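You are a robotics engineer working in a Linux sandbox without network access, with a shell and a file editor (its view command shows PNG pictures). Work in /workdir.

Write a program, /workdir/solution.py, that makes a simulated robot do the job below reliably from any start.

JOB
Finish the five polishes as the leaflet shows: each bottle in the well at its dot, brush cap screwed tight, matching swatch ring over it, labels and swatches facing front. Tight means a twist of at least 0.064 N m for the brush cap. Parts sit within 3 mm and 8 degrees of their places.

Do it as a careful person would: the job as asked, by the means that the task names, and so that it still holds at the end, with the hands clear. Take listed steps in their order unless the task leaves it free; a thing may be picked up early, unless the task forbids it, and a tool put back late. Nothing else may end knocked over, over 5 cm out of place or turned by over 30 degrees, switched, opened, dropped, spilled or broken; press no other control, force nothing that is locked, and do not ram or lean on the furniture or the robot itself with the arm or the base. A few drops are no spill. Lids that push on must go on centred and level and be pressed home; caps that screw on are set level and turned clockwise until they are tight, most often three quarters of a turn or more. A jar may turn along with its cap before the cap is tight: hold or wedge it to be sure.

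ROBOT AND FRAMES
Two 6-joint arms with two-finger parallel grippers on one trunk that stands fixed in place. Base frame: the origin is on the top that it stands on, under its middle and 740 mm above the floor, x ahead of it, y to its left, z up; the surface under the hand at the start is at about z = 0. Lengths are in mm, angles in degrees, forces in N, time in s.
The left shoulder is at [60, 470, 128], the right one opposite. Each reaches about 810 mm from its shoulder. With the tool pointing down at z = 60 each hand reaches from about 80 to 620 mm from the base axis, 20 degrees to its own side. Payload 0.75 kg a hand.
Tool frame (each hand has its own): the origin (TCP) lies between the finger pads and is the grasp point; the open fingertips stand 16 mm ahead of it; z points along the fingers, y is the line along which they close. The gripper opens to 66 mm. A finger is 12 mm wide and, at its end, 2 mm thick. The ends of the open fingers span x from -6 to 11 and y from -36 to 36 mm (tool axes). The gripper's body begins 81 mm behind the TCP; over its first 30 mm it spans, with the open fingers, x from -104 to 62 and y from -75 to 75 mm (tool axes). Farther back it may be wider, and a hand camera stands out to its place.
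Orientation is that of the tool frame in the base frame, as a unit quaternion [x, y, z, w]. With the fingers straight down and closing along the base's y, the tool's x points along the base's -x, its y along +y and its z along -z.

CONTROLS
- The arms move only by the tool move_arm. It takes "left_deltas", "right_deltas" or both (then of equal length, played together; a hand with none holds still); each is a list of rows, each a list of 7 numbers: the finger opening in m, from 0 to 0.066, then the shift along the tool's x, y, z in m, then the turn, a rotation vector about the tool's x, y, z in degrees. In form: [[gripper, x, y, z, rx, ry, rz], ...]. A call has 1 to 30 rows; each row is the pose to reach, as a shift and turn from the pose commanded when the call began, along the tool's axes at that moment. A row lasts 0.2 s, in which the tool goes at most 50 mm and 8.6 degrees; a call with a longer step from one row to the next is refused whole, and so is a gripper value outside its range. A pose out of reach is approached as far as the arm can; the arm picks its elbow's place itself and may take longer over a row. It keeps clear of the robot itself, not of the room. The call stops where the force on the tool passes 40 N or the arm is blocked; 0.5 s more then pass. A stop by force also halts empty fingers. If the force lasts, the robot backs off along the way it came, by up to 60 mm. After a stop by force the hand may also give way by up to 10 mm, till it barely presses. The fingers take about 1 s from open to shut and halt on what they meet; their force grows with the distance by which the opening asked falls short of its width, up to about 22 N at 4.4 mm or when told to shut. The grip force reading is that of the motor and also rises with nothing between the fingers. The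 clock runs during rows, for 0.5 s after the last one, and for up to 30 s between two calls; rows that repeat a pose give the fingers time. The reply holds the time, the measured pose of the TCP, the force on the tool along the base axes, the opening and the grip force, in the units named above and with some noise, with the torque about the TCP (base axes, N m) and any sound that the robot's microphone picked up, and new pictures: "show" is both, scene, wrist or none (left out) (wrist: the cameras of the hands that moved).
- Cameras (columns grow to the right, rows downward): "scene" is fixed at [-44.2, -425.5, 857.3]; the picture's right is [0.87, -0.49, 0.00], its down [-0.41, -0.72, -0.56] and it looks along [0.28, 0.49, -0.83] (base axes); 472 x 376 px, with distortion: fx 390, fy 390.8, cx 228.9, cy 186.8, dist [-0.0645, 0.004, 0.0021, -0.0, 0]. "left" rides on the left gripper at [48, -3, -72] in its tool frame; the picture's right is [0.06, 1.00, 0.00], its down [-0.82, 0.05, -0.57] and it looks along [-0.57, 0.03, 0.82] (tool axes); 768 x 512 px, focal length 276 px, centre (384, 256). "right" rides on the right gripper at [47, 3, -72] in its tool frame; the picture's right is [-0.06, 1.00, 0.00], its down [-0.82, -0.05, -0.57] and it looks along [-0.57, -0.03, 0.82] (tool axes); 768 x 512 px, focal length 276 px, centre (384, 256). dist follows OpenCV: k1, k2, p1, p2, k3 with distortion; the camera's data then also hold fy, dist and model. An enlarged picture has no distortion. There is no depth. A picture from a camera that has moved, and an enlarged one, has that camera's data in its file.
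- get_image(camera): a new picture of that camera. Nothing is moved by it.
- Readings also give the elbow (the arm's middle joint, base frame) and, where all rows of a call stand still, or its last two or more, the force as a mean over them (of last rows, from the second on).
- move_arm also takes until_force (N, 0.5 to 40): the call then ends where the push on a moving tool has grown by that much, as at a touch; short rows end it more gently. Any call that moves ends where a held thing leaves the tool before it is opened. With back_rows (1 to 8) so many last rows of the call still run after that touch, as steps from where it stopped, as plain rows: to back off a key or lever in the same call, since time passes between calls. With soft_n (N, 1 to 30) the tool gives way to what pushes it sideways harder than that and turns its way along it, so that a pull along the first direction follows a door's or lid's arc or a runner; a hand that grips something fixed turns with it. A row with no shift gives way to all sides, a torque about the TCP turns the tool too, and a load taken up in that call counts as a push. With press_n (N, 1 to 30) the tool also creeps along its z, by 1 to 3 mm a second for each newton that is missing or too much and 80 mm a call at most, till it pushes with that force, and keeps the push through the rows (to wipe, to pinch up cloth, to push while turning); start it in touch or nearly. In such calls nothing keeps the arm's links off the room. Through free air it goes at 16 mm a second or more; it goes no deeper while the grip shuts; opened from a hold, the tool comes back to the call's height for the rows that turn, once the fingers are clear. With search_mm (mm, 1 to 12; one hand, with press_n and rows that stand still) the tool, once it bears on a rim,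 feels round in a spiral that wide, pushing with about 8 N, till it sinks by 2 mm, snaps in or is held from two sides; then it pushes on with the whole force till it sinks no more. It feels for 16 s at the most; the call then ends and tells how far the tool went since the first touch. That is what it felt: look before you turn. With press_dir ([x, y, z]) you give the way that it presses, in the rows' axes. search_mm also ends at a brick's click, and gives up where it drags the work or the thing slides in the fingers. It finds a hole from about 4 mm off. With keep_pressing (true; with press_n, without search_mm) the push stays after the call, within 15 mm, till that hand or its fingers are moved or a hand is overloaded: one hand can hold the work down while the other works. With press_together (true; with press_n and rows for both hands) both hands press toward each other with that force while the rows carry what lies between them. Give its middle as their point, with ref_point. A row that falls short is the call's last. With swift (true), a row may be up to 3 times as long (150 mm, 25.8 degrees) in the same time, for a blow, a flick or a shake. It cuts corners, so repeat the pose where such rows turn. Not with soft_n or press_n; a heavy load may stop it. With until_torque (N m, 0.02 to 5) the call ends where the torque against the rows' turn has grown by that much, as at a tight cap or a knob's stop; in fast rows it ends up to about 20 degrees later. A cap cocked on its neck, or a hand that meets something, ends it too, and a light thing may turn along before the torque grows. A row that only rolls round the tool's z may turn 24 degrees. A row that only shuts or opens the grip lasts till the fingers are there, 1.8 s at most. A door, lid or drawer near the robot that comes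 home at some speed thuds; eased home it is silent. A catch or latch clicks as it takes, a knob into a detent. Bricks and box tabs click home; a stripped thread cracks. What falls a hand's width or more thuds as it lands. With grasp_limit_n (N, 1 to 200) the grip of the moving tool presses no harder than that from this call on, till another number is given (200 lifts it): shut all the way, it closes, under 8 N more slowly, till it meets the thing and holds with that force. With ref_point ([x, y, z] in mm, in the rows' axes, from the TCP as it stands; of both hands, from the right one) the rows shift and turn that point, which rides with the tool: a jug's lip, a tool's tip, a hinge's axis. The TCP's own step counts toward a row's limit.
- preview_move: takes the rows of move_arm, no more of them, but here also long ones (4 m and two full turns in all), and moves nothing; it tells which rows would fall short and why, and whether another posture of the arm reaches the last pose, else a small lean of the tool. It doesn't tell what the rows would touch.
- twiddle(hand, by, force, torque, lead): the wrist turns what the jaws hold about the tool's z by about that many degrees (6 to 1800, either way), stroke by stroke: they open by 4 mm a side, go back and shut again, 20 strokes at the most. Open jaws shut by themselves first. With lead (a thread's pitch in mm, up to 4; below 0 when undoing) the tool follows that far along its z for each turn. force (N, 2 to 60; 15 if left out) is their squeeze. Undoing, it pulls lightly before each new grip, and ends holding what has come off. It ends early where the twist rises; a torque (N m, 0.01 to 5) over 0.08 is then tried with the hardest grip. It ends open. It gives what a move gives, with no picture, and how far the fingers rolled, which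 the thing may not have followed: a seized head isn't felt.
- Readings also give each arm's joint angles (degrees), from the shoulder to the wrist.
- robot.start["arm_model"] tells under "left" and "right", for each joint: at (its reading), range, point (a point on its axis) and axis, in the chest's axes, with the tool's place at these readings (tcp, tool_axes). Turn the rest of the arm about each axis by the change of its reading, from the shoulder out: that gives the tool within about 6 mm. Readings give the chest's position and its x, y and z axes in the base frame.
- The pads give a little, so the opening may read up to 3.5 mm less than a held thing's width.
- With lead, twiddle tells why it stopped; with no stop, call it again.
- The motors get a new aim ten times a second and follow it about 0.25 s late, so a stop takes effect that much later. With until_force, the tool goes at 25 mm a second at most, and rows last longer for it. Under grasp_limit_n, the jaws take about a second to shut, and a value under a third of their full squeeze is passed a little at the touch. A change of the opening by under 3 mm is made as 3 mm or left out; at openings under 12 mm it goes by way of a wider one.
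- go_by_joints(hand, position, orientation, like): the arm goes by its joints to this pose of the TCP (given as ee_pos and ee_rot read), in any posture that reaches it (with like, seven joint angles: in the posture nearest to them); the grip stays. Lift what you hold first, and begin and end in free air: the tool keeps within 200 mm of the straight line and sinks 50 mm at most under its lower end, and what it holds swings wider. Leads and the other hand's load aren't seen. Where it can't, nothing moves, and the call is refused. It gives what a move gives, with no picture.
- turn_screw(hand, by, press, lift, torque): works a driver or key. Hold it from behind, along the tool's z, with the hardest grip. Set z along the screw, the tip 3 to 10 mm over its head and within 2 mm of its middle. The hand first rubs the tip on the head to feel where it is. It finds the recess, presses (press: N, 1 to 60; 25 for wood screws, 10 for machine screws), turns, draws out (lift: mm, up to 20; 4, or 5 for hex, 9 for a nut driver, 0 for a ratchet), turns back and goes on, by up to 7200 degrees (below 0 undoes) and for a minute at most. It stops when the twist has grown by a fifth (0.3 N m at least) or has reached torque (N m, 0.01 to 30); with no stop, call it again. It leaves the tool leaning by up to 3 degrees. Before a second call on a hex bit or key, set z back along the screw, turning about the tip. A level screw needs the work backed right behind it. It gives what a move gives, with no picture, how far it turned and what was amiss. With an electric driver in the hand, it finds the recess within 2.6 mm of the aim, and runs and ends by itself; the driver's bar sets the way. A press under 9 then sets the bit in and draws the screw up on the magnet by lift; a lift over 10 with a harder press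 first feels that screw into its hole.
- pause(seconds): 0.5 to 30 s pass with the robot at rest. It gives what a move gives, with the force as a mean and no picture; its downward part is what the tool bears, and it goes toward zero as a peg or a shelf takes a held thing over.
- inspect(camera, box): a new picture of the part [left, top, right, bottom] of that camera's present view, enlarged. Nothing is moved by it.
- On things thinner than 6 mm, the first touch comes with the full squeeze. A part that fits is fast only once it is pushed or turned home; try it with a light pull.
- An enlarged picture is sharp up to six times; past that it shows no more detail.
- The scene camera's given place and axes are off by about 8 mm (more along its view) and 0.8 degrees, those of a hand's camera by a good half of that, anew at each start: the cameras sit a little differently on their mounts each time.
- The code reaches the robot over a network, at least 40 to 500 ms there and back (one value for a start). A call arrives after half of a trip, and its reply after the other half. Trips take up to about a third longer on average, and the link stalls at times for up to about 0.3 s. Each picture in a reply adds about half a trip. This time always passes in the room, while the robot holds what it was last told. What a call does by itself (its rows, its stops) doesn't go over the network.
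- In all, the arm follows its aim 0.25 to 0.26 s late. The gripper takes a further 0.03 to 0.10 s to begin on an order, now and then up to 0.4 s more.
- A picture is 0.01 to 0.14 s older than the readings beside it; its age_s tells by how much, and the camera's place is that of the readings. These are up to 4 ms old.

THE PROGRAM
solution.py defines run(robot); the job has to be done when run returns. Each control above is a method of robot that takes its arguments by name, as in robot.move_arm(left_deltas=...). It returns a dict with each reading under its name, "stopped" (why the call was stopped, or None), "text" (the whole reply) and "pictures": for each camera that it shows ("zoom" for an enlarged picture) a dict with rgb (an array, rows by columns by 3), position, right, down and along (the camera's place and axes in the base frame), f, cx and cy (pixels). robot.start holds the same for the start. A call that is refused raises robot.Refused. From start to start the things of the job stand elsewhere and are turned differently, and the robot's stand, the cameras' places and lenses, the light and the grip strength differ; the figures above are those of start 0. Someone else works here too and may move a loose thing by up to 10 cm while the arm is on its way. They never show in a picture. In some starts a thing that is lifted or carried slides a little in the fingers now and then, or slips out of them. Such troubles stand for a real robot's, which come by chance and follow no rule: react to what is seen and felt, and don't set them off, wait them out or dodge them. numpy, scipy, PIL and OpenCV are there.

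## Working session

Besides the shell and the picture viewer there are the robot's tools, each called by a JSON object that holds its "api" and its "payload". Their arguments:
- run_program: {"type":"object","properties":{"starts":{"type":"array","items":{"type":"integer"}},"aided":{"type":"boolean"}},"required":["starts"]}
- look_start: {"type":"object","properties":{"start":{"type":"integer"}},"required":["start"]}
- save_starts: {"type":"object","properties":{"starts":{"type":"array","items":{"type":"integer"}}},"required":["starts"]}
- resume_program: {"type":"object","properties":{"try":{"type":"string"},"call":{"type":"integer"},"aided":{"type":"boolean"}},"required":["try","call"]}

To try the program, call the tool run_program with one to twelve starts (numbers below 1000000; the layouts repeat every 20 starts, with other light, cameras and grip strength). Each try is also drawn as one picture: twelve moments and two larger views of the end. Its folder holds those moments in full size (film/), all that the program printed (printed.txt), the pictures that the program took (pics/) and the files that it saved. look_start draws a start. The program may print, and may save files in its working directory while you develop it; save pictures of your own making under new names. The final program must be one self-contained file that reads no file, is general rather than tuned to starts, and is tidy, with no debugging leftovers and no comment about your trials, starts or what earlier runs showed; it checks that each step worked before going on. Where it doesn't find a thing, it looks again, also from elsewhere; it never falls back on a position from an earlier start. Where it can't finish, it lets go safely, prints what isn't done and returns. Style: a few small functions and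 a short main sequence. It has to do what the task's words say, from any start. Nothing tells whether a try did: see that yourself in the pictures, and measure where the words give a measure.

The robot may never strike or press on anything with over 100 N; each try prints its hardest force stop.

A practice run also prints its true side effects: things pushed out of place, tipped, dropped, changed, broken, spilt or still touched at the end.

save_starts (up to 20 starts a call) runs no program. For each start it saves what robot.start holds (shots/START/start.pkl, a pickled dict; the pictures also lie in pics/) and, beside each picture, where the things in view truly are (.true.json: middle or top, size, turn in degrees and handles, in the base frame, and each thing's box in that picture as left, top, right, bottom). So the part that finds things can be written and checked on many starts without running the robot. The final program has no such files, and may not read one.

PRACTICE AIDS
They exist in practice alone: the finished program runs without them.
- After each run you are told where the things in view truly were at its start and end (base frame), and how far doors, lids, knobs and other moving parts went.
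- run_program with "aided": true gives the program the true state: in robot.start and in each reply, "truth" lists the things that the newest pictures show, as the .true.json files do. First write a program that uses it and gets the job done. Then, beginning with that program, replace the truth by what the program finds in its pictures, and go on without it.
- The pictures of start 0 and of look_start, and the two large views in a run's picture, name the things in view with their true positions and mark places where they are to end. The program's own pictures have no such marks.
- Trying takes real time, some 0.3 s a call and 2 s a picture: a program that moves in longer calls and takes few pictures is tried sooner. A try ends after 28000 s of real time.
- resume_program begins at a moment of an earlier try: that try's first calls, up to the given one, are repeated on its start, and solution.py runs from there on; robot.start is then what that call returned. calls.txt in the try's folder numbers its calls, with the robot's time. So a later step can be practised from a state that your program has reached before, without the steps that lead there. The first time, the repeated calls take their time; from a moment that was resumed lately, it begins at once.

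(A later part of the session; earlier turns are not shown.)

```bash
cd /workdir && cat src/d_bench.py
```

```text
# ---------------------------------------------------------------- the bench and what stands on it

SURE = .6


class Part:
    """A bottle, cap or ring. Its pose is None while it is still to be found."""

    def __init__(self, shape, colour, near):
        self.shape, self.colour, self.pose, self.near = shape, colour, None, near
        self.stances, self.front_known = shape.stances[:shape.usual], shape is not Bottle

    def __str__(self):
        return f"{self.colour} {self.shape.name}"

    @property
    def middle(self):
        return put(self.pose, (0, 0, self.shape.height / 2))

    @property
    def lies(self):
        return tilt_of(self.pose) > 45

    @property
    def opening(self):
        return self.shape.width + (8 if self.lies else 12)

    def lose(self, near):
        self.pose, self.near = None, near[:2]
        self.stances, self.front_known = self.shape.stances, self.shape is not Bottle

    def holds(self):
        shape = self.shape
        if not self.lies:
            return [grasp(shape, turn, lean, shape.pad) for lean in shape.leans for turn in shape.turns]
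        turns = np.arange(0, 360, 7.5) if shape is Cap else shape.turns
        holds = [grasp(shape, turn, lean, (3, 0, 10)) for lean in shape.lying_leans for turn in turns]
        return [hold for hold in holds if tilt_of(self.pose @ hold @ DOWN) < 52]

    def tool(self, hold):
        """Where the tool goes to take the part. Beside a lying part the lower finger just touches the ground;
        if the hand is rolled to keep off a wall, the upper finger passes close by the part."""
        tool = self.pose @ hold
        if not self.lies:
            return tool
        tool = frame(tool[:3, 1] * (1, 1, 0) * -10 * tool[2, 1]) @ tool
        sunk = self.middle[2] - self.shape.width / 2 - put(tool, Fingers.bulk(self.opening))[:, 2].min()
        return tool @ frame((0, 0, max(sunk, 0) / tool[2, 2]))


class Polish:
    def __init__(self, index, colour):
        self.index, self.colour, self.fault = index, colour, None
        self.bottle, self.cap, self.ring = Part(Bottle, colour, (280, 310)), None, Part(Ring, colour, (280, -280))


def box(pose, corners):
    low, high = np.min(corners, axis=0), np.max(corners, axis=0)
    return inv(pose @ frame((low + high) / 2)), (high - low) / 2


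def grasp(shape, turn, lean, pad):
    """The tool's pose in the frame of the part that it holds. It leans toward the side of its camera."""
    tool = spin(turn) @ DOWN @ frame(turn=(0, -lean, 0)) @ frame(np.negative(pad))
    return raised(tool, shape.tips - put(tool, Fingers.corners(0)[1:3])[:, 2].min())


def strain(arm, tool, opening, boxes, load):
    """What speaks against the hand's going there: tight joints, little room and a lean. Infinite if it can't."""
    leeway = arm.leeway(tool)
    leeway = leeway if leeway < 0 else min(leeway, arm.leeway(arm.aloft(tool, load)))
    if leeway < 0:
        return np.inf
    bulk = Fingers.bulk(opening)
    points = put(tool, bulk)
    room = (abs(points @ boxes[0][:, :3, :3].transpose(0, 2, 1) + boxes[0][:, None, :3, 3]) - boxes[1]).max(2).min()
    room = min(room, points[bulk[:, 2] < -40, 2].min() - BOARD)
    return np.inf if room < -3 else max(0, 14 - leeway) + 3 * max(0, 7 - room) + .2 * tilt_of(tool @ DOWN)


def easiest_end(arm, shape, start, hold, goals, boxes):
    """Of the goals, given as (pose, cost), the one that is easiest to take a held part to, as (cost, pose)."""
    load = put(inv(hold), shape.corners)
    ends = [(cost + strain(arm, goal @ hold, shape.width + 8, boxes, load)
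             + abs(arm.joints(goal @ hold)[5] - arm.joints(start)[5]) / 90, goal) for goal, cost in goals]
    for cost, goal in sorted(ends, key=lambda end: end[0])[:3]:
        if cost < np.inf and arm.journey(start, goal @ hold, load) is not None:
            return cost, goal
    return np.inf, None


class Bench:
    """What is known of the table, and the ways to look at it."""

    def __init__(self, robot):
        self.rack = self.holder = None
        self.left, self.right = self.arms = Arm(robot, "left", self.headroom), Arm(robot, "right", self.headroom)
        self.polishes = [Polish(index, colour) for index, colour in enumerate(Rack.colours)]
        self.bottles = [polish.bottle for polish in self.polishes]
        self.rings = [polish.ring for polish in self.polishes]
        self.caps = [Part(Cap, "gold", (280, -280)) for _ in self.polishes]
        self.parts = self.bottles + self.caps + self.rings

    def well(self, polish, height=0):
        return self.rack @ frame(Rack.wells[polish.index] + (0, 0, height))

    def resting(self):
        return [part for part in self.parts if part.pose is not None and part not in (self.left.held, self.right.held)]

    def headroom(self):
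        tops = [part.pose[2, 3] + part.shape.height for part in self.resting() if part.shape is Cap]
        return max([60, *tops]) + 13

    def obstacles(self, apart_from=None):
        """Boxes round the camera pole, the arms' stands, the leaflet behind the rack and everything seen."""
        boxes = [box(np.eye(4), [(-45, -45, 0), (45, 45, 900)])] + ([self.holder] if self.holder else [])
        boxes += [box(frame(arm.chain.shoulder), [(-60, -60, -130), (60, 60, 60)]) for arm in self.arms]
        if self.rack is not None:
            foot = max(385, put(self.rack, Rack.wells)[:, 0].max() + 70)
            boxes += [box(frame((foot, self.rack[1, 3], 0), (0, 20, 0)), [(0, -260, 0), (150, 260, 285)]),
                      box(self.rack, [Rack.half * (-1, -1, 0), Rack.half])]
        boxes += [box(part.pose, solid) for part in self.resting() if part is not apart_from for solid in part.shape.solids]
        return np.array([into for into, _ in boxes]), np.array([[half] for _, half in boxes])

    def plan(self, part, goals):
        """The easiest grasp that takes the part to one of the goals, as (cost, arm, hold)."""
        boxes, best = self.obstacles(part), (np.inf, None, None)
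        picks = [(strain(arm, part.tool(hold), part.opening, boxes, put(inv(hold), part.shape.corners)), arm, hold)
                 for arm in self.arms for hold in part.holds()]
        for cost, arm, hold in sorted(picks, key=lambda pick: pick[0]):
            if cost + .2 * tilt_of(hold @ DOWN) + 1 < best[0]:
                cost += easiest_end(arm, part.shape, part.tool(hold), hold, goals, boxes)[0]
                best = (cost, arm, hold) if cost < best[0] else best
        return best

    def stopovers(self, part, goals):
        """Free places on the table from which the part can be taken on to the goals, as (pose, cost)."""
        intos, halves = self.obstacles(part)
        there, places = copy.copy(part), []
        for x, y, yaw in grid((130, 185), (0, -70, 70, -150, 150), (0, 90, 180, 270)):
            there.pose = frame((x, y, 0), (0, 0, yaw))
            if (abs(intos @ (x, y, 10, 1))[:, :3] - halves[:, 0]).max(1).min() > 38:
                places.append((there.pose, min(self.plan(there, goals)[0], 200) + abs(y) / 15))
        return places

    def park(self, arm):
        rest = frame((250, 400 * arm.sign, 210)) @ DOWN
        if norm((arm.pose - rest)[:3, 3]) > 30:
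            arm.travel(rest)

    def go(self, arm, tool):
        """Takes the arm there, once the other one is out of its way."""
        other = self.right if arm is self.left else self.left
        if other.pose[1, 3] * other.sign < 290 or norm((other.pose - tool)[:2, 3]) < 280:
            self.park(other)
        arm.travel(arm.within_reach(tool))

    def look_at(self, arm, point, height, yaws=(0, 45, -45, 90, -90), lean=0):
        """A view of the point from above, with the first of these yaws that the hand has room for; or None."""
        arm.opening = arm.opening if arm.held else Fingers.open
        for yaw in yaws:
            tool = frame(point, (0, 0, yaw)) @ DOWN @ frame(turn=(0, -lean, 0)) @ frame((0, 0, -height))
            tool = arm.within_reach(arm.aloft(tool, arm.load))
            if strain(arm, tool, Fingers.open, self.obstacles(), arm.load) < 25 and arm.journey(arm.pose, tool, arm.load):
                self.go(arm, tool)
                return arm.look()
        return None

    def look_at_front(self, polish):
        """A close view of the polish, if possible from the side of the dots."""
        well = level(self.well(polish))
        arm = min(self.arms, key=lambda arm: norm(arm.chain.shoulder - well[:3, 3]))
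        for yaw in (0, 25, -25, 50, -50, 90, -90, 180):
            side = well @ spin(90 + yaw)
            if self.look_at(arm, put(side, (-25, 0, 0)), 120, [yaw_of(side)]):
                return arm.look(put(well, (0, 0, Bottle.neck)), 2.5)
        raise Trouble("the hand can't get a view of the polish")

    def unhidden(self, view, part=None):
        """The view less the known parts, or less those that are nearer than this part."""
        def distance(other):
            return norm(put(other.pose, (0, 0, other.shape.height)) - view.camera[:3, 3])

        others = [other for other in self.parts if other.pose is not None and other is not part
                  and (part is None or distance(other) < distance(part))]
        return view.without(put(other.pose, solid) for other in others for solid in other.shape.solids
                            if view.scale(other.middle) < view.focal / 30)

    def see(self, view, part, reach=5, poses=()):
        """Updates the part's pose from the view. Tells whether it is still about where it was."""
        in_rack = (abs(put(inv(self.rack), part.pose[:3, 3])) < Rack.half + 40).all() and not part.lies
        colour = None if in_rack and part.shape is Ring else part.colour
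        pose, fit = track(self.unhidden(view, part), part.shape, colour, [part.pose, *poses], reach,
                          LOOSE if in_rack else STANDING, Rack.half[2] + 1 if in_rack else -np.inf, .3)
        DBG.note('see', part, fit, offset(part.pose, pose))  #DBG
        part.pose = pose if fit > .45 else part.pose
        return fit > .45

    def see_label(self, view, bottle):
        """Turns the bottle's pose so that its front is the face that shows the label, if one does."""
        for turn in () if bottle.lies else (0, 90, 180, 270):
            if label_share(self.unhidden(view, bottle), bottle.pose @ spin(turn)) > .55:
                bottle.pose, bottle.front_known = bottle.pose @ spin(turn), True
                return

    def see_rack(self, view):
        """Updates the rack's pose from the view. Tells whether it is still about where it was."""
        view = self.unhidden(view)
        pose = match(view, Rack, [self.rack @ spin(a) for a in span(2, 1)], grid(span(7, .7), span(7, .7), [0]))
        pose, fit = refine(view, Rack, pose, (3, 3, 2, .5, .5, 2), least=.2)
        DBG.fit(view, Rack, pose, fit, -9)  #DBG
        DBG.note('see rack', fit, offset(self.rack, pose))  #DBG
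        self.rack = pose if fit > .5 else self.rack
        return fit > .5

    def search_rack(self, arm):
        """Looks over the middle of the table. Gives (joints, view, rack's pose)."""
        for y, x in grid((60, 150, 0), (280, 350, 210)):
            view = self.look_at(arm, (x, y * arm.sign, 0), 260)
            rack, fit = spot_rack(self.unhidden(view)) if view else (None, 0)
            if fit > SURE:
                return arm.q, view, rack
        raise Trouble("the rack is nowhere to be seen")

    def find_rack_again(self, arm):
        """Searches for the rack, and moves with it the parts that it holds."""
        rack = on_table(self.search_rack(arm)[2])
        for part in self.resting():
            if (abs(put(inv(self.rack), part.pose[:3, 3]))[:2] < Rack.half[:2]).all():
                part.pose = rack @ inv(on_table(self.rack)) @ part.pose
        self.rack = rack

    def calibrate(self, arm):
        """Looks at the rack from several sides, which tells where hand and camera truly are."""
        sightings = [self.search_rack(arm)]
        rack = sightings[0][2]
        near_end = min(put(rack, [(-45, 0, 0), (45, 0, 0)]), key=lambda point: -point[1] * arm.sign) * (1, 1, 0)
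        for height, yaw, lean in ((150, 0, 0), (125, -55, 0), (140, 50, 0), (130, 0, 20), (180, -25, 10), (180, 25, 0)):
            view = self.look_at(arm, near_end + (12, 0, 0), height, [yaw * arm.sign], lean)
            if view:
                pose, fit = spot_rack(view)
                sightings.append((arm.q, view, pose if fit > .75 else None))
            if sum(pose is not None for _, _, pose in sightings) == 5:
                break
        rack = arm.calibrate(sightings)
        if self.rack is None or norm(offset(self.rack, rack) / (25, 25, 25, 4, 4, 4)) > 1:
            self.rack = rack
        arm.stand = self.rack @ inv(rack) @ arm.stand
        DBG.note('calibrated', arm.side, len(sightings), arm.errors, (arm.mount - arm.given_mount)[:3, 3], offset(np.eye(4), arm.stand), rack[:2, 3], yaw_of(rack))  #DBG

    def search(self, parts):
        """Looks over the table till these parts are found, beginning where they are most likely to be."""
        missing = [part for part in parts if part.pose is None]
        if not missing:
            return
        near = np.add(missing[0].near, (-20, 0))
        others = sorted(grid((160, 260, 360), span(420, 140)), key=lambda point: norm(point - near))
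        for x, y in [near, *others]:
            view = self.look_at(self.left if y > 0 else self.right, (x, y, 0), 200)
            if view:
                self.note_parts(view, parts)
            if all(part.pose is not None for part in parts):
                break
        DBG.parts(parts)  #DBG

    def note_parts(self, view, parts):
        """Enters those of the missing parts that the view shows."""
        for turn, part in [(turn, part) for turn in range(4) for part in parts]:
            if part.pose is None and turn < len(part.stances):
                for pose, fit in spot(self.unhidden(view), part.shape, part.colour, part.stances[turn])[:1]:
                    DBG.note('spot', part, turn, fit, pose[:3, 3])  #DBG
                    part.pose = pose if fit > SURE else None
        for part in parts:
            if part.pose is not None and not part.front_known and self.see(view, part, 4):
                self.see_label(view, part)

    def note_holder(self):
        """The block that the caps stand in runs along their row, and may go on for one more hole at either end."""
        row = sorted((cap.pose[:3, 3] * (1, 1, 0) for cap in self.caps if cap.pose is not None and not cap.lies),
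                     key=lambda point: point[1])
        if len(row) > 1:
            x, y, _ = row[-1] - row[0]
            along = frame(row[0], (0, 0, np.degrees(np.arctan2(y, x))))
            self.holder = box(along, [(-66, -14.5, 0), (np.hypot(x, y) + 66, 14.5, HOLDER)])

    def read_label(self, bottle):
        """Looks at the bottle's faces in turn till one shows the label."""
        arm = self.left if bottle.pose[1, 3] > 0 else self.right
        for yaw in sorted(yaw_of(bottle.pose) % 90 + np.arange(-180, 180, 90), key=lambda yaw: -abs(yaw)):
            if bottle.front_known or bottle.lies:
                return
            point = put(frame(bottle.pose[:3, 3], (0, 0, yaw)), (-25, 0, 0))
            view = self.look_at(arm, point, 115, (yaw, yaw + 30, yaw - 30))
            if view:
                self.note_parts(view, [other for other in self.bottles if other.pose is not None])
```

```bash
cd /workdir && cat src/e_job.py; cat src/z_dbg.py
```

```text
# ---------------------------------------------------------------- handling

def over(tool, height):
    """The tool's pose drawn up by this much in the plane between its fingers."""
    up = np.array([0, 0, 1]) - tool[2, 1] * tool[:3, 1]
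    return frame(up / norm(up) * height) @ tool


def aside(tool, distance):
    """The tool's pose shifted toward its camera's side; less so the more it leans that way already."""
    side = tool[:3, 0] * (1, 1, 0)
    return frame(side / norm(side) * distance * max(0, 1 - tilt_of(tool @ DOWN) / 35)) @ tool


def holding(arm, part):
    return abs(arm.gap - part.shape.width + 1.2) < 2.5


def see_in_hand(arm, view, floor=-np.inf):
    """Measures where the part now sits between the pads. What is under the floor is hidden."""
    part, expected, pad = arm.held, arm.carried, arm.pose @ frame(arm.held.shape.pad)
    if not holding(arm, part):
        raise Trouble(f"the {part} has slipped out")
    shape = HeldCap if part.shape is Cap else part.shape
    if shape is not HeldCap:
        view = copy.copy(view)
        view.clear = np.pad(np.ones(np.subtract(view.clear.shape, 6), "f4"), 3)

    def fitted(guess):
        return refine(view, shape, guess, (2, .5, 2, .7, 2, 1.5), floor, 3, .2, pad)

    poses = [pad @ frame(turn=(0, pitch, 0)) @ inv(pad) @ expected for pitch in span(20, 2)]
    shifts = grid(span(8.4, .6), [0], span(9, .6)) @ pad[:3, :3].T
    still, slid = fitted(expected), fitted(match(view, shape, poses, shifts, floor=floor, least=.2))
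    pose, fit = slid if slid[1] > still[1] + .05 else still
    DBG.fit(view, shape, pose, fit, floor)  #DBG
    DBG.note('in hand', part, still[1], slid[1], offset(expected, pose))  #DBG
    if fit > .5:
        arm.hold = inv(pose) @ arm.pose
    part.pose = arm.carried


def grab(bench, arm, part, hold):
    """Closes the fingers on the part, after a last look at it from just above."""
    arm.opening = Fingers.open
    bench.go(arm, over(part.tool(hold), 44))
    view = arm.look(part.middle, 2)
    if not bench.see(view, part, 8, [part.pose @ spin(turn) for turn in (-6, 6) if part.shape is not Cap]):
        part.lose(part.middle)
        raise Trouble(f"the {part} is no longer where it was")
    tool = part.tool(hold)
    arm.grip(part.opening)
    arm.settle(over(tool, 14), 1.5)
    arm.shift(tool, 4, touching=part.lies)
    if not part.lies:
        arm.settle(tool, 1)
    arm.grip(0)
    DBG.note('gap', arm.gap, offset(tool, arm.pose))  #DBG
    if not holding(arm, part):
        raise Trouble(f"the fingers have missed the {part}")
    arm.held, arm.hold = part, hold
    if part.lies:
        arm.hold = hold @ frame(offset(part.pose @ hold, arm.pose)[:3] * (1, 0, 1))


def hover(bench, arm, goal, height, zoom=2):
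    """Carries the part to a little over the goal, and gives a view of both."""
    bench.go(arm, aside(raised(goal @ arm.hold, height), -20 * (arm.held.shape is Ring)))
    view = arm.look(np.vstack([put(arm.pose, arm.load), put(goal, (0, 0, -25))]), zoom)
    see_in_hand(arm, view)
    return view


def lower(arm, goal, entry, end=0, point=(0, 0, 0)):
    """Lowers the part to this end height over the goal. At the entry height that point of it has to slip in."""
    tool, point = goal @ arm.hold, put(inv(arm.hold), point)
    arm.shift(raised(tool, entry + 4), 6)
    arm.settle(raised(tool, entry + 4), 1, point)
    for height in (entry - 8, end) if entry - 8 > end + 4 else (end,):
        arm.shift(raised(tool, height), 3, touching=True)
        left = put(arm.pose, point) - put(raised(tool, height), point)
        DBG.note('lowered', height, left, arm.reply[arm.side + '_force'])  #DBG
        if left[2] > 5:
            raise Trouble(f"the {arm.held} does not go in")


def release(arm):
    """Lets go, draws back and gives a view of the part."""
    part, arm.held.pose = arm.held, arm.carried
    arm.grip(part.shape.width + 10)
    arm.held = None
    return step_back(arm, part)


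def step_back(arm, part):
    above = arm.within_reach(raised(arm.pose, 44))
    arm.shift(above, 8)
    arm.opening = Fingers.open
    arm.shift(arm.within_reach(aside(arm.aloft(above, arm.load), 30)), 8)
    return arm.look(part.middle, 2)


def set_down(bench, arm, places):
    """Stands the part on the table, at the easiest of these places."""
    part = arm.held
    place = easiest_end(arm, part.shape, arm.pose, arm.hold, places, bench.obstacles())[1]
    if place is None:
        raise Trouble(f"there is no place to put the {part} down")
    hover(bench, arm, place, 15, 1.5)
    lower(arm, place, 0, -3)
    view = release(arm)
    if not bench.see(view, part):
        part.lose(place[:3, 3])


def fetch(bench, part, goal):
    """Gets the part into a hand that can take it to the goal, by way of the table if need be.

    Gives the arm and the goal, which for a cap is turned to suit the hand.
    """
    goals = [(goal @ spin(turn), 0) for turn in (Cap.turns if part.shape is Cap else [0])]
    for _ in range(4):
        arm, places = next((arm for arm in bench.arms if arm.held is part), None), []
        if arm is None:
            bench.search([part])
            if part.pose is None:
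                raise Trouble(f"the {part} is nowhere to be seen")
            bench.read_label(part)
            cost, arm, hold = bench.plan(part, goals if part.front_known else [])
            if cost > 60 and part.shape is not Cap:
                places = bench.stopovers(part, goals)
                cost, arm, hold = min((cost, arm, hold), bench.plan(part, places), key=lambda way: way[0])
            if arm is None:
                raise Trouble(f"neither hand can take the {part}")
            DBG.note('PLAN', part, len(places), cost, arm.side, 'lean', tilt_of(hold @ DOWN), arm.joints(part.tool(hold)))  #DBG
            grab(bench, arm, part, hold)
            arm.shift(arm.within_reach(over(arm.pose, 35)), 6)
        cost, end = easiest_end(arm, part.shape, arm.pose, arm.hold, goals, bench.obstacles())
        if end is not None and part.front_known:
            DBG.note('END', cost, arm.joints(end @ arm.hold))  #DBG
            return arm, end
        if part.shape is Cap:
            break
        set_down(bench, arm, places or bench.stopovers(part, goals))
    raise Trouble(f"the {part} can't be brought to its place")


def recover(bench):
    """Draws the hands up from whatever they touch, and notes what they have dropped."""
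    for arm in bench.arms:
        if arm.held and not holding(arm, arm.held):
            arm.held.lose(arm.pose[:3, 3])
            arm.held = None
        if not arm.held and arm.gap < 40:
            arm.grip(arm.gap + 10)
        arm.shift(arm.within_reach(arm.aloft(arm.pose, arm.load)), 8)


def leave(bench, arm):
    """Lays down what the hand still holds, and parks it."""
    if arm.held:
        part = arm.held
        places = bench.stopovers(part, [])
        if part.shape is Cap:
            places = [(raised(place, Cap.brush), cost) for place, cost in places]
        set_down(bench, arm, places)
    bench.park(arm)


# ---------------------------------------------------------------- the leaflet's steps

DITHER = [(0, 0), (0, 0), (0, 0), (.7, 0), (-.7, 0), (0, 0), (1.4, 0), (-1.4, 0)]


def require(bench, arm, seen):
    """A place in the rack that isn't seen where it was has moved with the rack."""
    if not seen:
        bench.find_rack_again(arm)
        raise Trouble("the rack is not as it was")


def stand_bottle(bench, polish):
    bottle, depth = polish.bottle, Rack.half[2] - Rack.floor
    arm, goal = fetch(bench, bottle, level(bench.well(polish)))
    require(bench, arm, bench.see_rack(hover(bench, arm, goal, depth + 14, 1.3)))
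    lower(arm, level(bench.well(polish)), depth, -2)
    view = release(arm)
    if not bench.see(view, bottle):
        bottle.lose(bottle.middle)
        raise Trouble("the bottle is not in its well")
    bench.see_label(view, bottle)
    bench.see_rack(view)
    DBG.note('BOTTLE', offset(bench.well(polish), bottle.pose))  #DBG
    if (abs(offset(bench.well(polish), bottle.pose)) > (3.5, 3.5, 3.5, 4, 4, 7)).any():
        raise Trouble("the bottle does not sit right in its well")


def rim_height(bench, view, polish):
    """How high the cap's rim is over the bottle's base; None unless the view shows the cap on the bottle."""
    if not (bench.see(view, polish.cap, 8) and bench.see(view, polish.bottle)):
        return None
    shoulder, rim = put(polish.bottle.pose, (0, 0, Bottle.height)), polish.cap.pose[:3, 3]
    DBG.note('RIM', Bottle.height + view.height_over(shoulder, rim), rim - shoulder, tilt_of(polish.cap.pose), tilt_of(polish.bottle.pose))  #DBG
    return Bottle.height + view.height_over(shoulder, rim) if norm((rim - shoulder)[:2]) < 5 else None


def peck(bench, arm, bottle):
    """Sets the cap lightly on the neck, again and again, till it slips over it. Its brush is in the bottle."""
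    felt = np.inf
    for count, dither in enumerate(DITHER):
        view = arm.look(put(arm.carried, [(0, 0, -30), (0, 0, 15)]), 3)
        see_in_hand(arm, view)
        rim = put(inv(arm.hold), (0, 0, 0))
        hanging = frame(put(arm.carried, (0, 0, 4 - Bottle.neck)), (0, 0, yaw_of(bottle.pose)))
        if not bench.see(view, bottle, 4, [hanging]):
            raise Trouble("the bottle is out of sight")
        neck = put(bottle.pose, (0, 0, Bottle.neck))
        DBG.note('hovering', arm.carried[:3, 3] - neck, 'felt', felt - neck[2])  #DBG
        if arm.carried[2, 3] < neck[2] - 2:
            return
        if norm((arm.carried[:3, 3] - neck)[:2]) > 5:
            raise Trouble("the brush has missed the bottle")
        ray = (neck - view.camera[:3, 3]) / norm(neck - view.camera[:3, 3])
        if abs(felt - neck[2]) < 2.5:
            neck = neck + ray * (felt - neck[2]) * ray[2] / (ray[2] ** 2 + .1)
        target = put(frame(neck, (0, 0, np.degrees(np.arctan2(ray[1], ray[0])))), (*dither, 0))
        tool = frame(target, (0, 0, yaw_of(arm.carried))) @ arm.hold
        DBG.pecks += 1  #DBG
        if DBG.pecks % 2:  #DBG
            arm.shift(raised(tool, 4), 2.5)  #DBG
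            arm.shift(raised(tool, -6), 2.5, touching=True)  #DBG
        else:  #DBG
            arm.shift(raised(tool, 4), 2.5)
            arm.dip(rim, target, 6)
        DBG.contact(bench, arm, bottle, target, ray)  #DBG
        if arm.carried[2, 3] < target[2] - 2.5:
            return
        felt = min(felt, arm.carried[2, 3])
        arm.shift(raised(tool, arm.carried[2, 3] - target[2] + 9), 3)


def seat_cap(bench, polish):
    bottle = polish.bottle
    if polish.cap is None:
        taken = [other.cap for other in bench.polishes]
        polish.cap = min((cap for cap in bench.caps if cap not in taken),
                         key=lambda cap: (2, 0) if cap.pose is None else (cap.lies, -cap.pose[1, 3]))
    cap, neck = polish.cap, level(bottle.pose @ frame((0, 0, Bottle.neck)))
    if cap in bench.resting() and norm(offset(neck, cap.pose)[:3]) < 8:
        _, arm, hold = bench.plan(cap, [(cap.pose, 0)])
        if arm is None:
            raise Trouble("neither hand can take the cap")
        grab(bench, arm, cap, hold)
        arm.shift(raised(arm.pose, 8), 3)
    else:
        arm, neck = fetch(bench, cap, neck)
        require(bench, arm, bench.see(hover(bench, arm, neck, Cap.brush + 9, 2.5), bottle))
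        neck[:3, 3] = put(bottle.pose, (0, 0, Bottle.neck))
        lower(arm, neck, Cap.brush, 10, (0, 0, -Cap.brush))
    peck(bench, arm, bottle)
    seat = frame(put(bench.well(polish), (0, 0, Bottle.neck - 8)) - arm.carried[:3, 3])
    arm.shift(raised(arm.pose, min(seat[2, 3], 0)), 2.5, touching=True)
    bottle.pose[2, 3] = bench.well(polish)[2, 3]
    height = rim_height(bench, release(arm), polish)
    if height is None:
        cap.lose(cap.middle)
    if height is None or height > Bottle.neck - 2.5:
        raise Trouble("the cap has not slipped over the neck")


def tighten(arm, tool):
    """Turns the cap clockwise, stroke by stroke, till it twists back at the fingers. Tells whether it does."""
    for _ in range(6):
        arm.settle(tool, 1)
        arm.grip(0, force=16)
        twist = arm.roll(280, 10, until_torque=.09)
        if arm.reply["stopped"]:
            twists = [arm.roll(9, 3) for _ in range(3)]
            DBG.note('  stopped', arm.reply['stopped'], twist, np.array(twists), arm.q[5])  #DBG
            twist = max(twists)
        DBG.note('stroke', twist, arm.q[5], arm.gap, offset(tool, arm.pose)[:3])  #DBG
        arm.grip(Cap.width + 9)
        if twist > .16:
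            return True
        arm.roll(arm.joints(tool)[5] - arm.q[5], 20)
    return False


def screw_cap(bench, polish):
    cap = polish.cap
    arm = min(bench.arms, key=lambda arm: norm(arm.chain.shoulder - cap.middle))

    def wound_back():
        axis = frame((*polish.bottle.pose[:2, 3] / 2 + cap.middle[:2] / 2, cap.pose[2, 3]))
        tool = arm.within_reach(axis @ grasp(Cap, 0, 0, (0, 0, 6)))
        return arm.posed(np.r_[arm.joints(tool)[:5], -150])

    arm.opening = Fingers.open
    bench.go(arm, raised(wound_back(), 42))
    require(bench, arm, rim_height(bench, arm.look(cap.middle, 2.5), polish) is not None)
    arm.grip(Cap.width + 9)
    arm.shift(wound_back(), 5)
    tight = tighten(arm, wound_back())
    cap.pose[2, 3] = polish.bottle.pose[2, 3] + Bottle.height + 1
    height = rim_height(bench, step_back(arm, cap), polish)
    if not tight or height is None or height > Bottle.height + 3.5 or tilt_of(cap.pose) > 4:
        raise Trouble("the cap is not screwed down tight")


def ring_goal(bench, polish):
    """The ring's place on the bottle's shoulder. It is turned halfway with the bottle, which has play in its well."""
    well = level(bench.well(polish, Bottle.height))
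    return well @ spin(np.clip(yaw_of(inv(well) @ polish.bottle.pose), -4, 4) / 2)


def ring_sits(bench, view, polish):
    """Tells whether the view shows the ring round the foot of the cap, its swatch to the front."""
    ring, cap = polish.ring, polish.cap
    if not bench.see(view, cap):
        return False
    ring.pose = frame(put(cap.pose, (0, 0, -1)), (0, 0, yaw_of(ring.pose)))
    if not bench.see(view, ring, 1.5):
        return False
    top = put(cap.pose, (0, 0, Cap.height))
    below = view.height_over(put(ring.pose, (0, 0, Ring.height)), top)
    DBG.note('RING', below, offset(ring_goal(bench, polish), ring.pose), top - put(bench.well(polish), (0, 0, 71)))  #DBG
    return (abs(below - (Cap.height + 1 - Ring.height)) < 3
            and (abs(offset(ring_goal(bench, polish), ring.pose)) < (4.5, 4.5, 5, 6, 6, 5)).all())


def hang_ring(bench, polish):
    ring, cap = polish.ring, polish.cap
    arm, goal = fetch(bench, ring, ring_goal(bench, polish))
    require(bench, arm, bench.see(hover(bench, arm, goal, Cap.height + 13), cap))
    goal[:3, 3] = put(cap.pose, (0, 0, Cap.height)) - (0, 0, Cap.height + 1)
    lower(arm, goal, Cap.height + 1, -1)
    if not ring_sits(bench, release(arm), polish):
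        view = bench.look_at_front(polish)
        if ring_sits(bench, view, polish):
            return
        if not bench.see(view, ring, 8):
            ring.lose(ring.middle)
        raise Trouble("the ring does not sit right")


def work_through(bench, step, polishes):
    """Does the step for each polish that is in order so far, trying again where it goes wrong."""
    for polish in [polish for polish in polishes if polish.fault is None]:
        for _ in range(6):
            try:
                if polish.fault:
                    recover(bench)
                DBG.note('=====', step.__name__, polish.colour)  #DBG
                step(bench, polish)
                polish.fault = None
                break
            except (Trouble, bench.left.robot.Refused) as trouble:
                polish.fault = str(trouble)
                DBG.note('TROUBLE', trouble)  #DBG
        if polish.fault:
            clear_hands(bench)


def clear_hands(bench):
    for arm in bench.arms:
        for _ in range(3):
            try:
                recover(bench)
                leave(bench, arm)
                break
            except (Trouble, arm.robot.Refused) as trouble:
                print(f"The {arm.side} hand is not clear yet: {trouble}")


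def run(robot):
    bench = Bench(robot)
    DBG.bench = bench  #DBG
    try:
        bench.calibrate(bench.right)
        bench.calibrate(bench.left)
        from_left = sorted(bench.polishes, key=lambda polish: -bench.well(polish)[1, 3])
        bench.search(bench.bottles)
        work_through(bench, stand_bottle, from_left[::-1])
        bench.search(bench.caps + bench.rings)
        bench.note_holder()
        work_through(bench, seat_cap, from_left)
        work_through(bench, screw_cap, from_left[::-1])
        work_through(bench, hang_ring, from_left)
    except (Trouble, robot.Refused) as trouble:
        print(f"The job is not done: {trouble}")
    clear_hands(bench)
    for polish in bench.polishes:
        if polish.fault:
            print(f"The {polish.colour} polish is not done: {polish.fault}")


import pickle, time, traceback
np.set_printoptions(precision=2, suppress=True, linewidth=200)
class DBG:
    f = open('log.txt', 'w'); views = []; moves = []; last = None; im = None; bench = None; t = 0; calls = 0; pecks = 0; sounds = []
    def note(*a):
        print('%4.0f c%d v%d' % (DBG.t, DBG.calls, len(DBG.views) - 1), *[('%.2f' % x if isinstance(x, (float, np.floating)) else x) for x in a], file=DBG.f, flush=True)
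    def parts(ps):
        for p in ps: DBG.note(' ', p, None if p.pose is None else (p.pose[:3, 3].round(), round(yaw_of(p.pose)), round(tilt_of(p.pose)), p.front_known))
    def move(arm, before, aim, aims, q, touching):
        DBG.moves.append(dict(side=arm.side, before=before, aim=aim, aims=np.array(aims[-2:]), n=len(aims), goal=q, q=arm.q, touching=touching, t=DBG.t, stopped=arm.reply['stopped'], load=arm.held is not None, F=arm.reply[arm.side + '_force'], trim=arm.trim.copy()))
        if arm.reply['stopped']: DBG.note('STOPPED', arm.side, arm.reply['stopped'])
    def flush():
        if DBG.last is not None: cv2.imwrite('v%03d.jpg' % (len(DBG.views) - 1), DBG.im, [cv2.IMWRITE_JPEG_QUALITY, 85])
    def view(arm, view, picture):
        DBG.flush(); DBG.last = view.rgb; DBG.im = view.rgb[..., ::-1].copy(); b = DBG.bench
        DBG.views.append(dict(side=arm.side, camera=view.camera, tool=arm.pose, gap=arm.gap, call=DBG.calls, q=arm.q, zoom=view.zoom, lens={k: picture[k] for k in ('f', 'cx', 'cy')}, hold=arm.hold,
            held=arm.held and b.parts.index(arm.held), rack=b.rack, parts=[None if p.pose is None else p.pose.copy() for p in b.parts]))
    def fit(view, shape, pose, fit, floor):
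        if view.rgb is not DBG.last or fit < .3: return
        uv = view.trace(pose, visible_edges(view, shape, pose, floor))[0]
        for u in uv[(sample(view.clear, uv) > .5)]: cv2.circle(DBG.im, tuple(int(a * 8) for a in u), 7, (0, 255, 0) if fit > .55 else (255, 128, 0), -1, cv2.LINE_AA, 3)
    def contact(bench, arm, bottle, target, ray):
        turn = spin(-np.degrees(np.arctan2(ray[1], ray[0]))); felt = arm.carried[:3, 3] - target
        view = arm.look(put(arm.carried, [(0, 0, -30), (0, 0, 15)]), 3); hold, pose, cp = arm.hold, bottle.pose, arm.held.pose
        see_in_hand(arm, view); bench.see(view, bottle, 4)
        DBG.note('PECK', 'AB'[DBG.pecks % 2], 'in' if felt[2] < -2.5 else 'no', 'steep %.0f' % np.degrees(np.arccos(-ray[2])), 'felt', put(turn, felt), 'seen', put(turn, arm.carried[:3, 3] - put(bottle.pose, (0, 0, 47))), 'tilts', tilt_of(arm.carried), tilt_of(bottle.pose))
        arm.hold, bottle.pose, arm.held.pose = hold, pose, cp
class Counted:
    def __init__(s, r): s.r = r; s.start = r.start; s.Refused = r.Refused
    def __getattr__(s, n):
        def call(**k):
            out = getattr(s.r, n)(**k); DBG.calls += 1; DBG.t = out.get('t', DBG.t)
            for l in out.get('text', '').split('\n'):
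                if any(w in l for w in ('sound', 'heard', 'thud', 'crack', 'click', 'out of reach', 'short')): DBG.note('TEXT', l[:160])
            return out
        return call
_run = run
def run(robot):
    try: _run(Counted(robot))
    except Exception: DBG.note(traceback.format_exc()); print(traceback.format_exc()[-600:])
    DBG.flush(); DBG.note('FINISHED cpu', time.process_time()); pickle.dump(dict(views=DBG.views, moves=DBG.moves), open('log.pkl', 'wb'))
```

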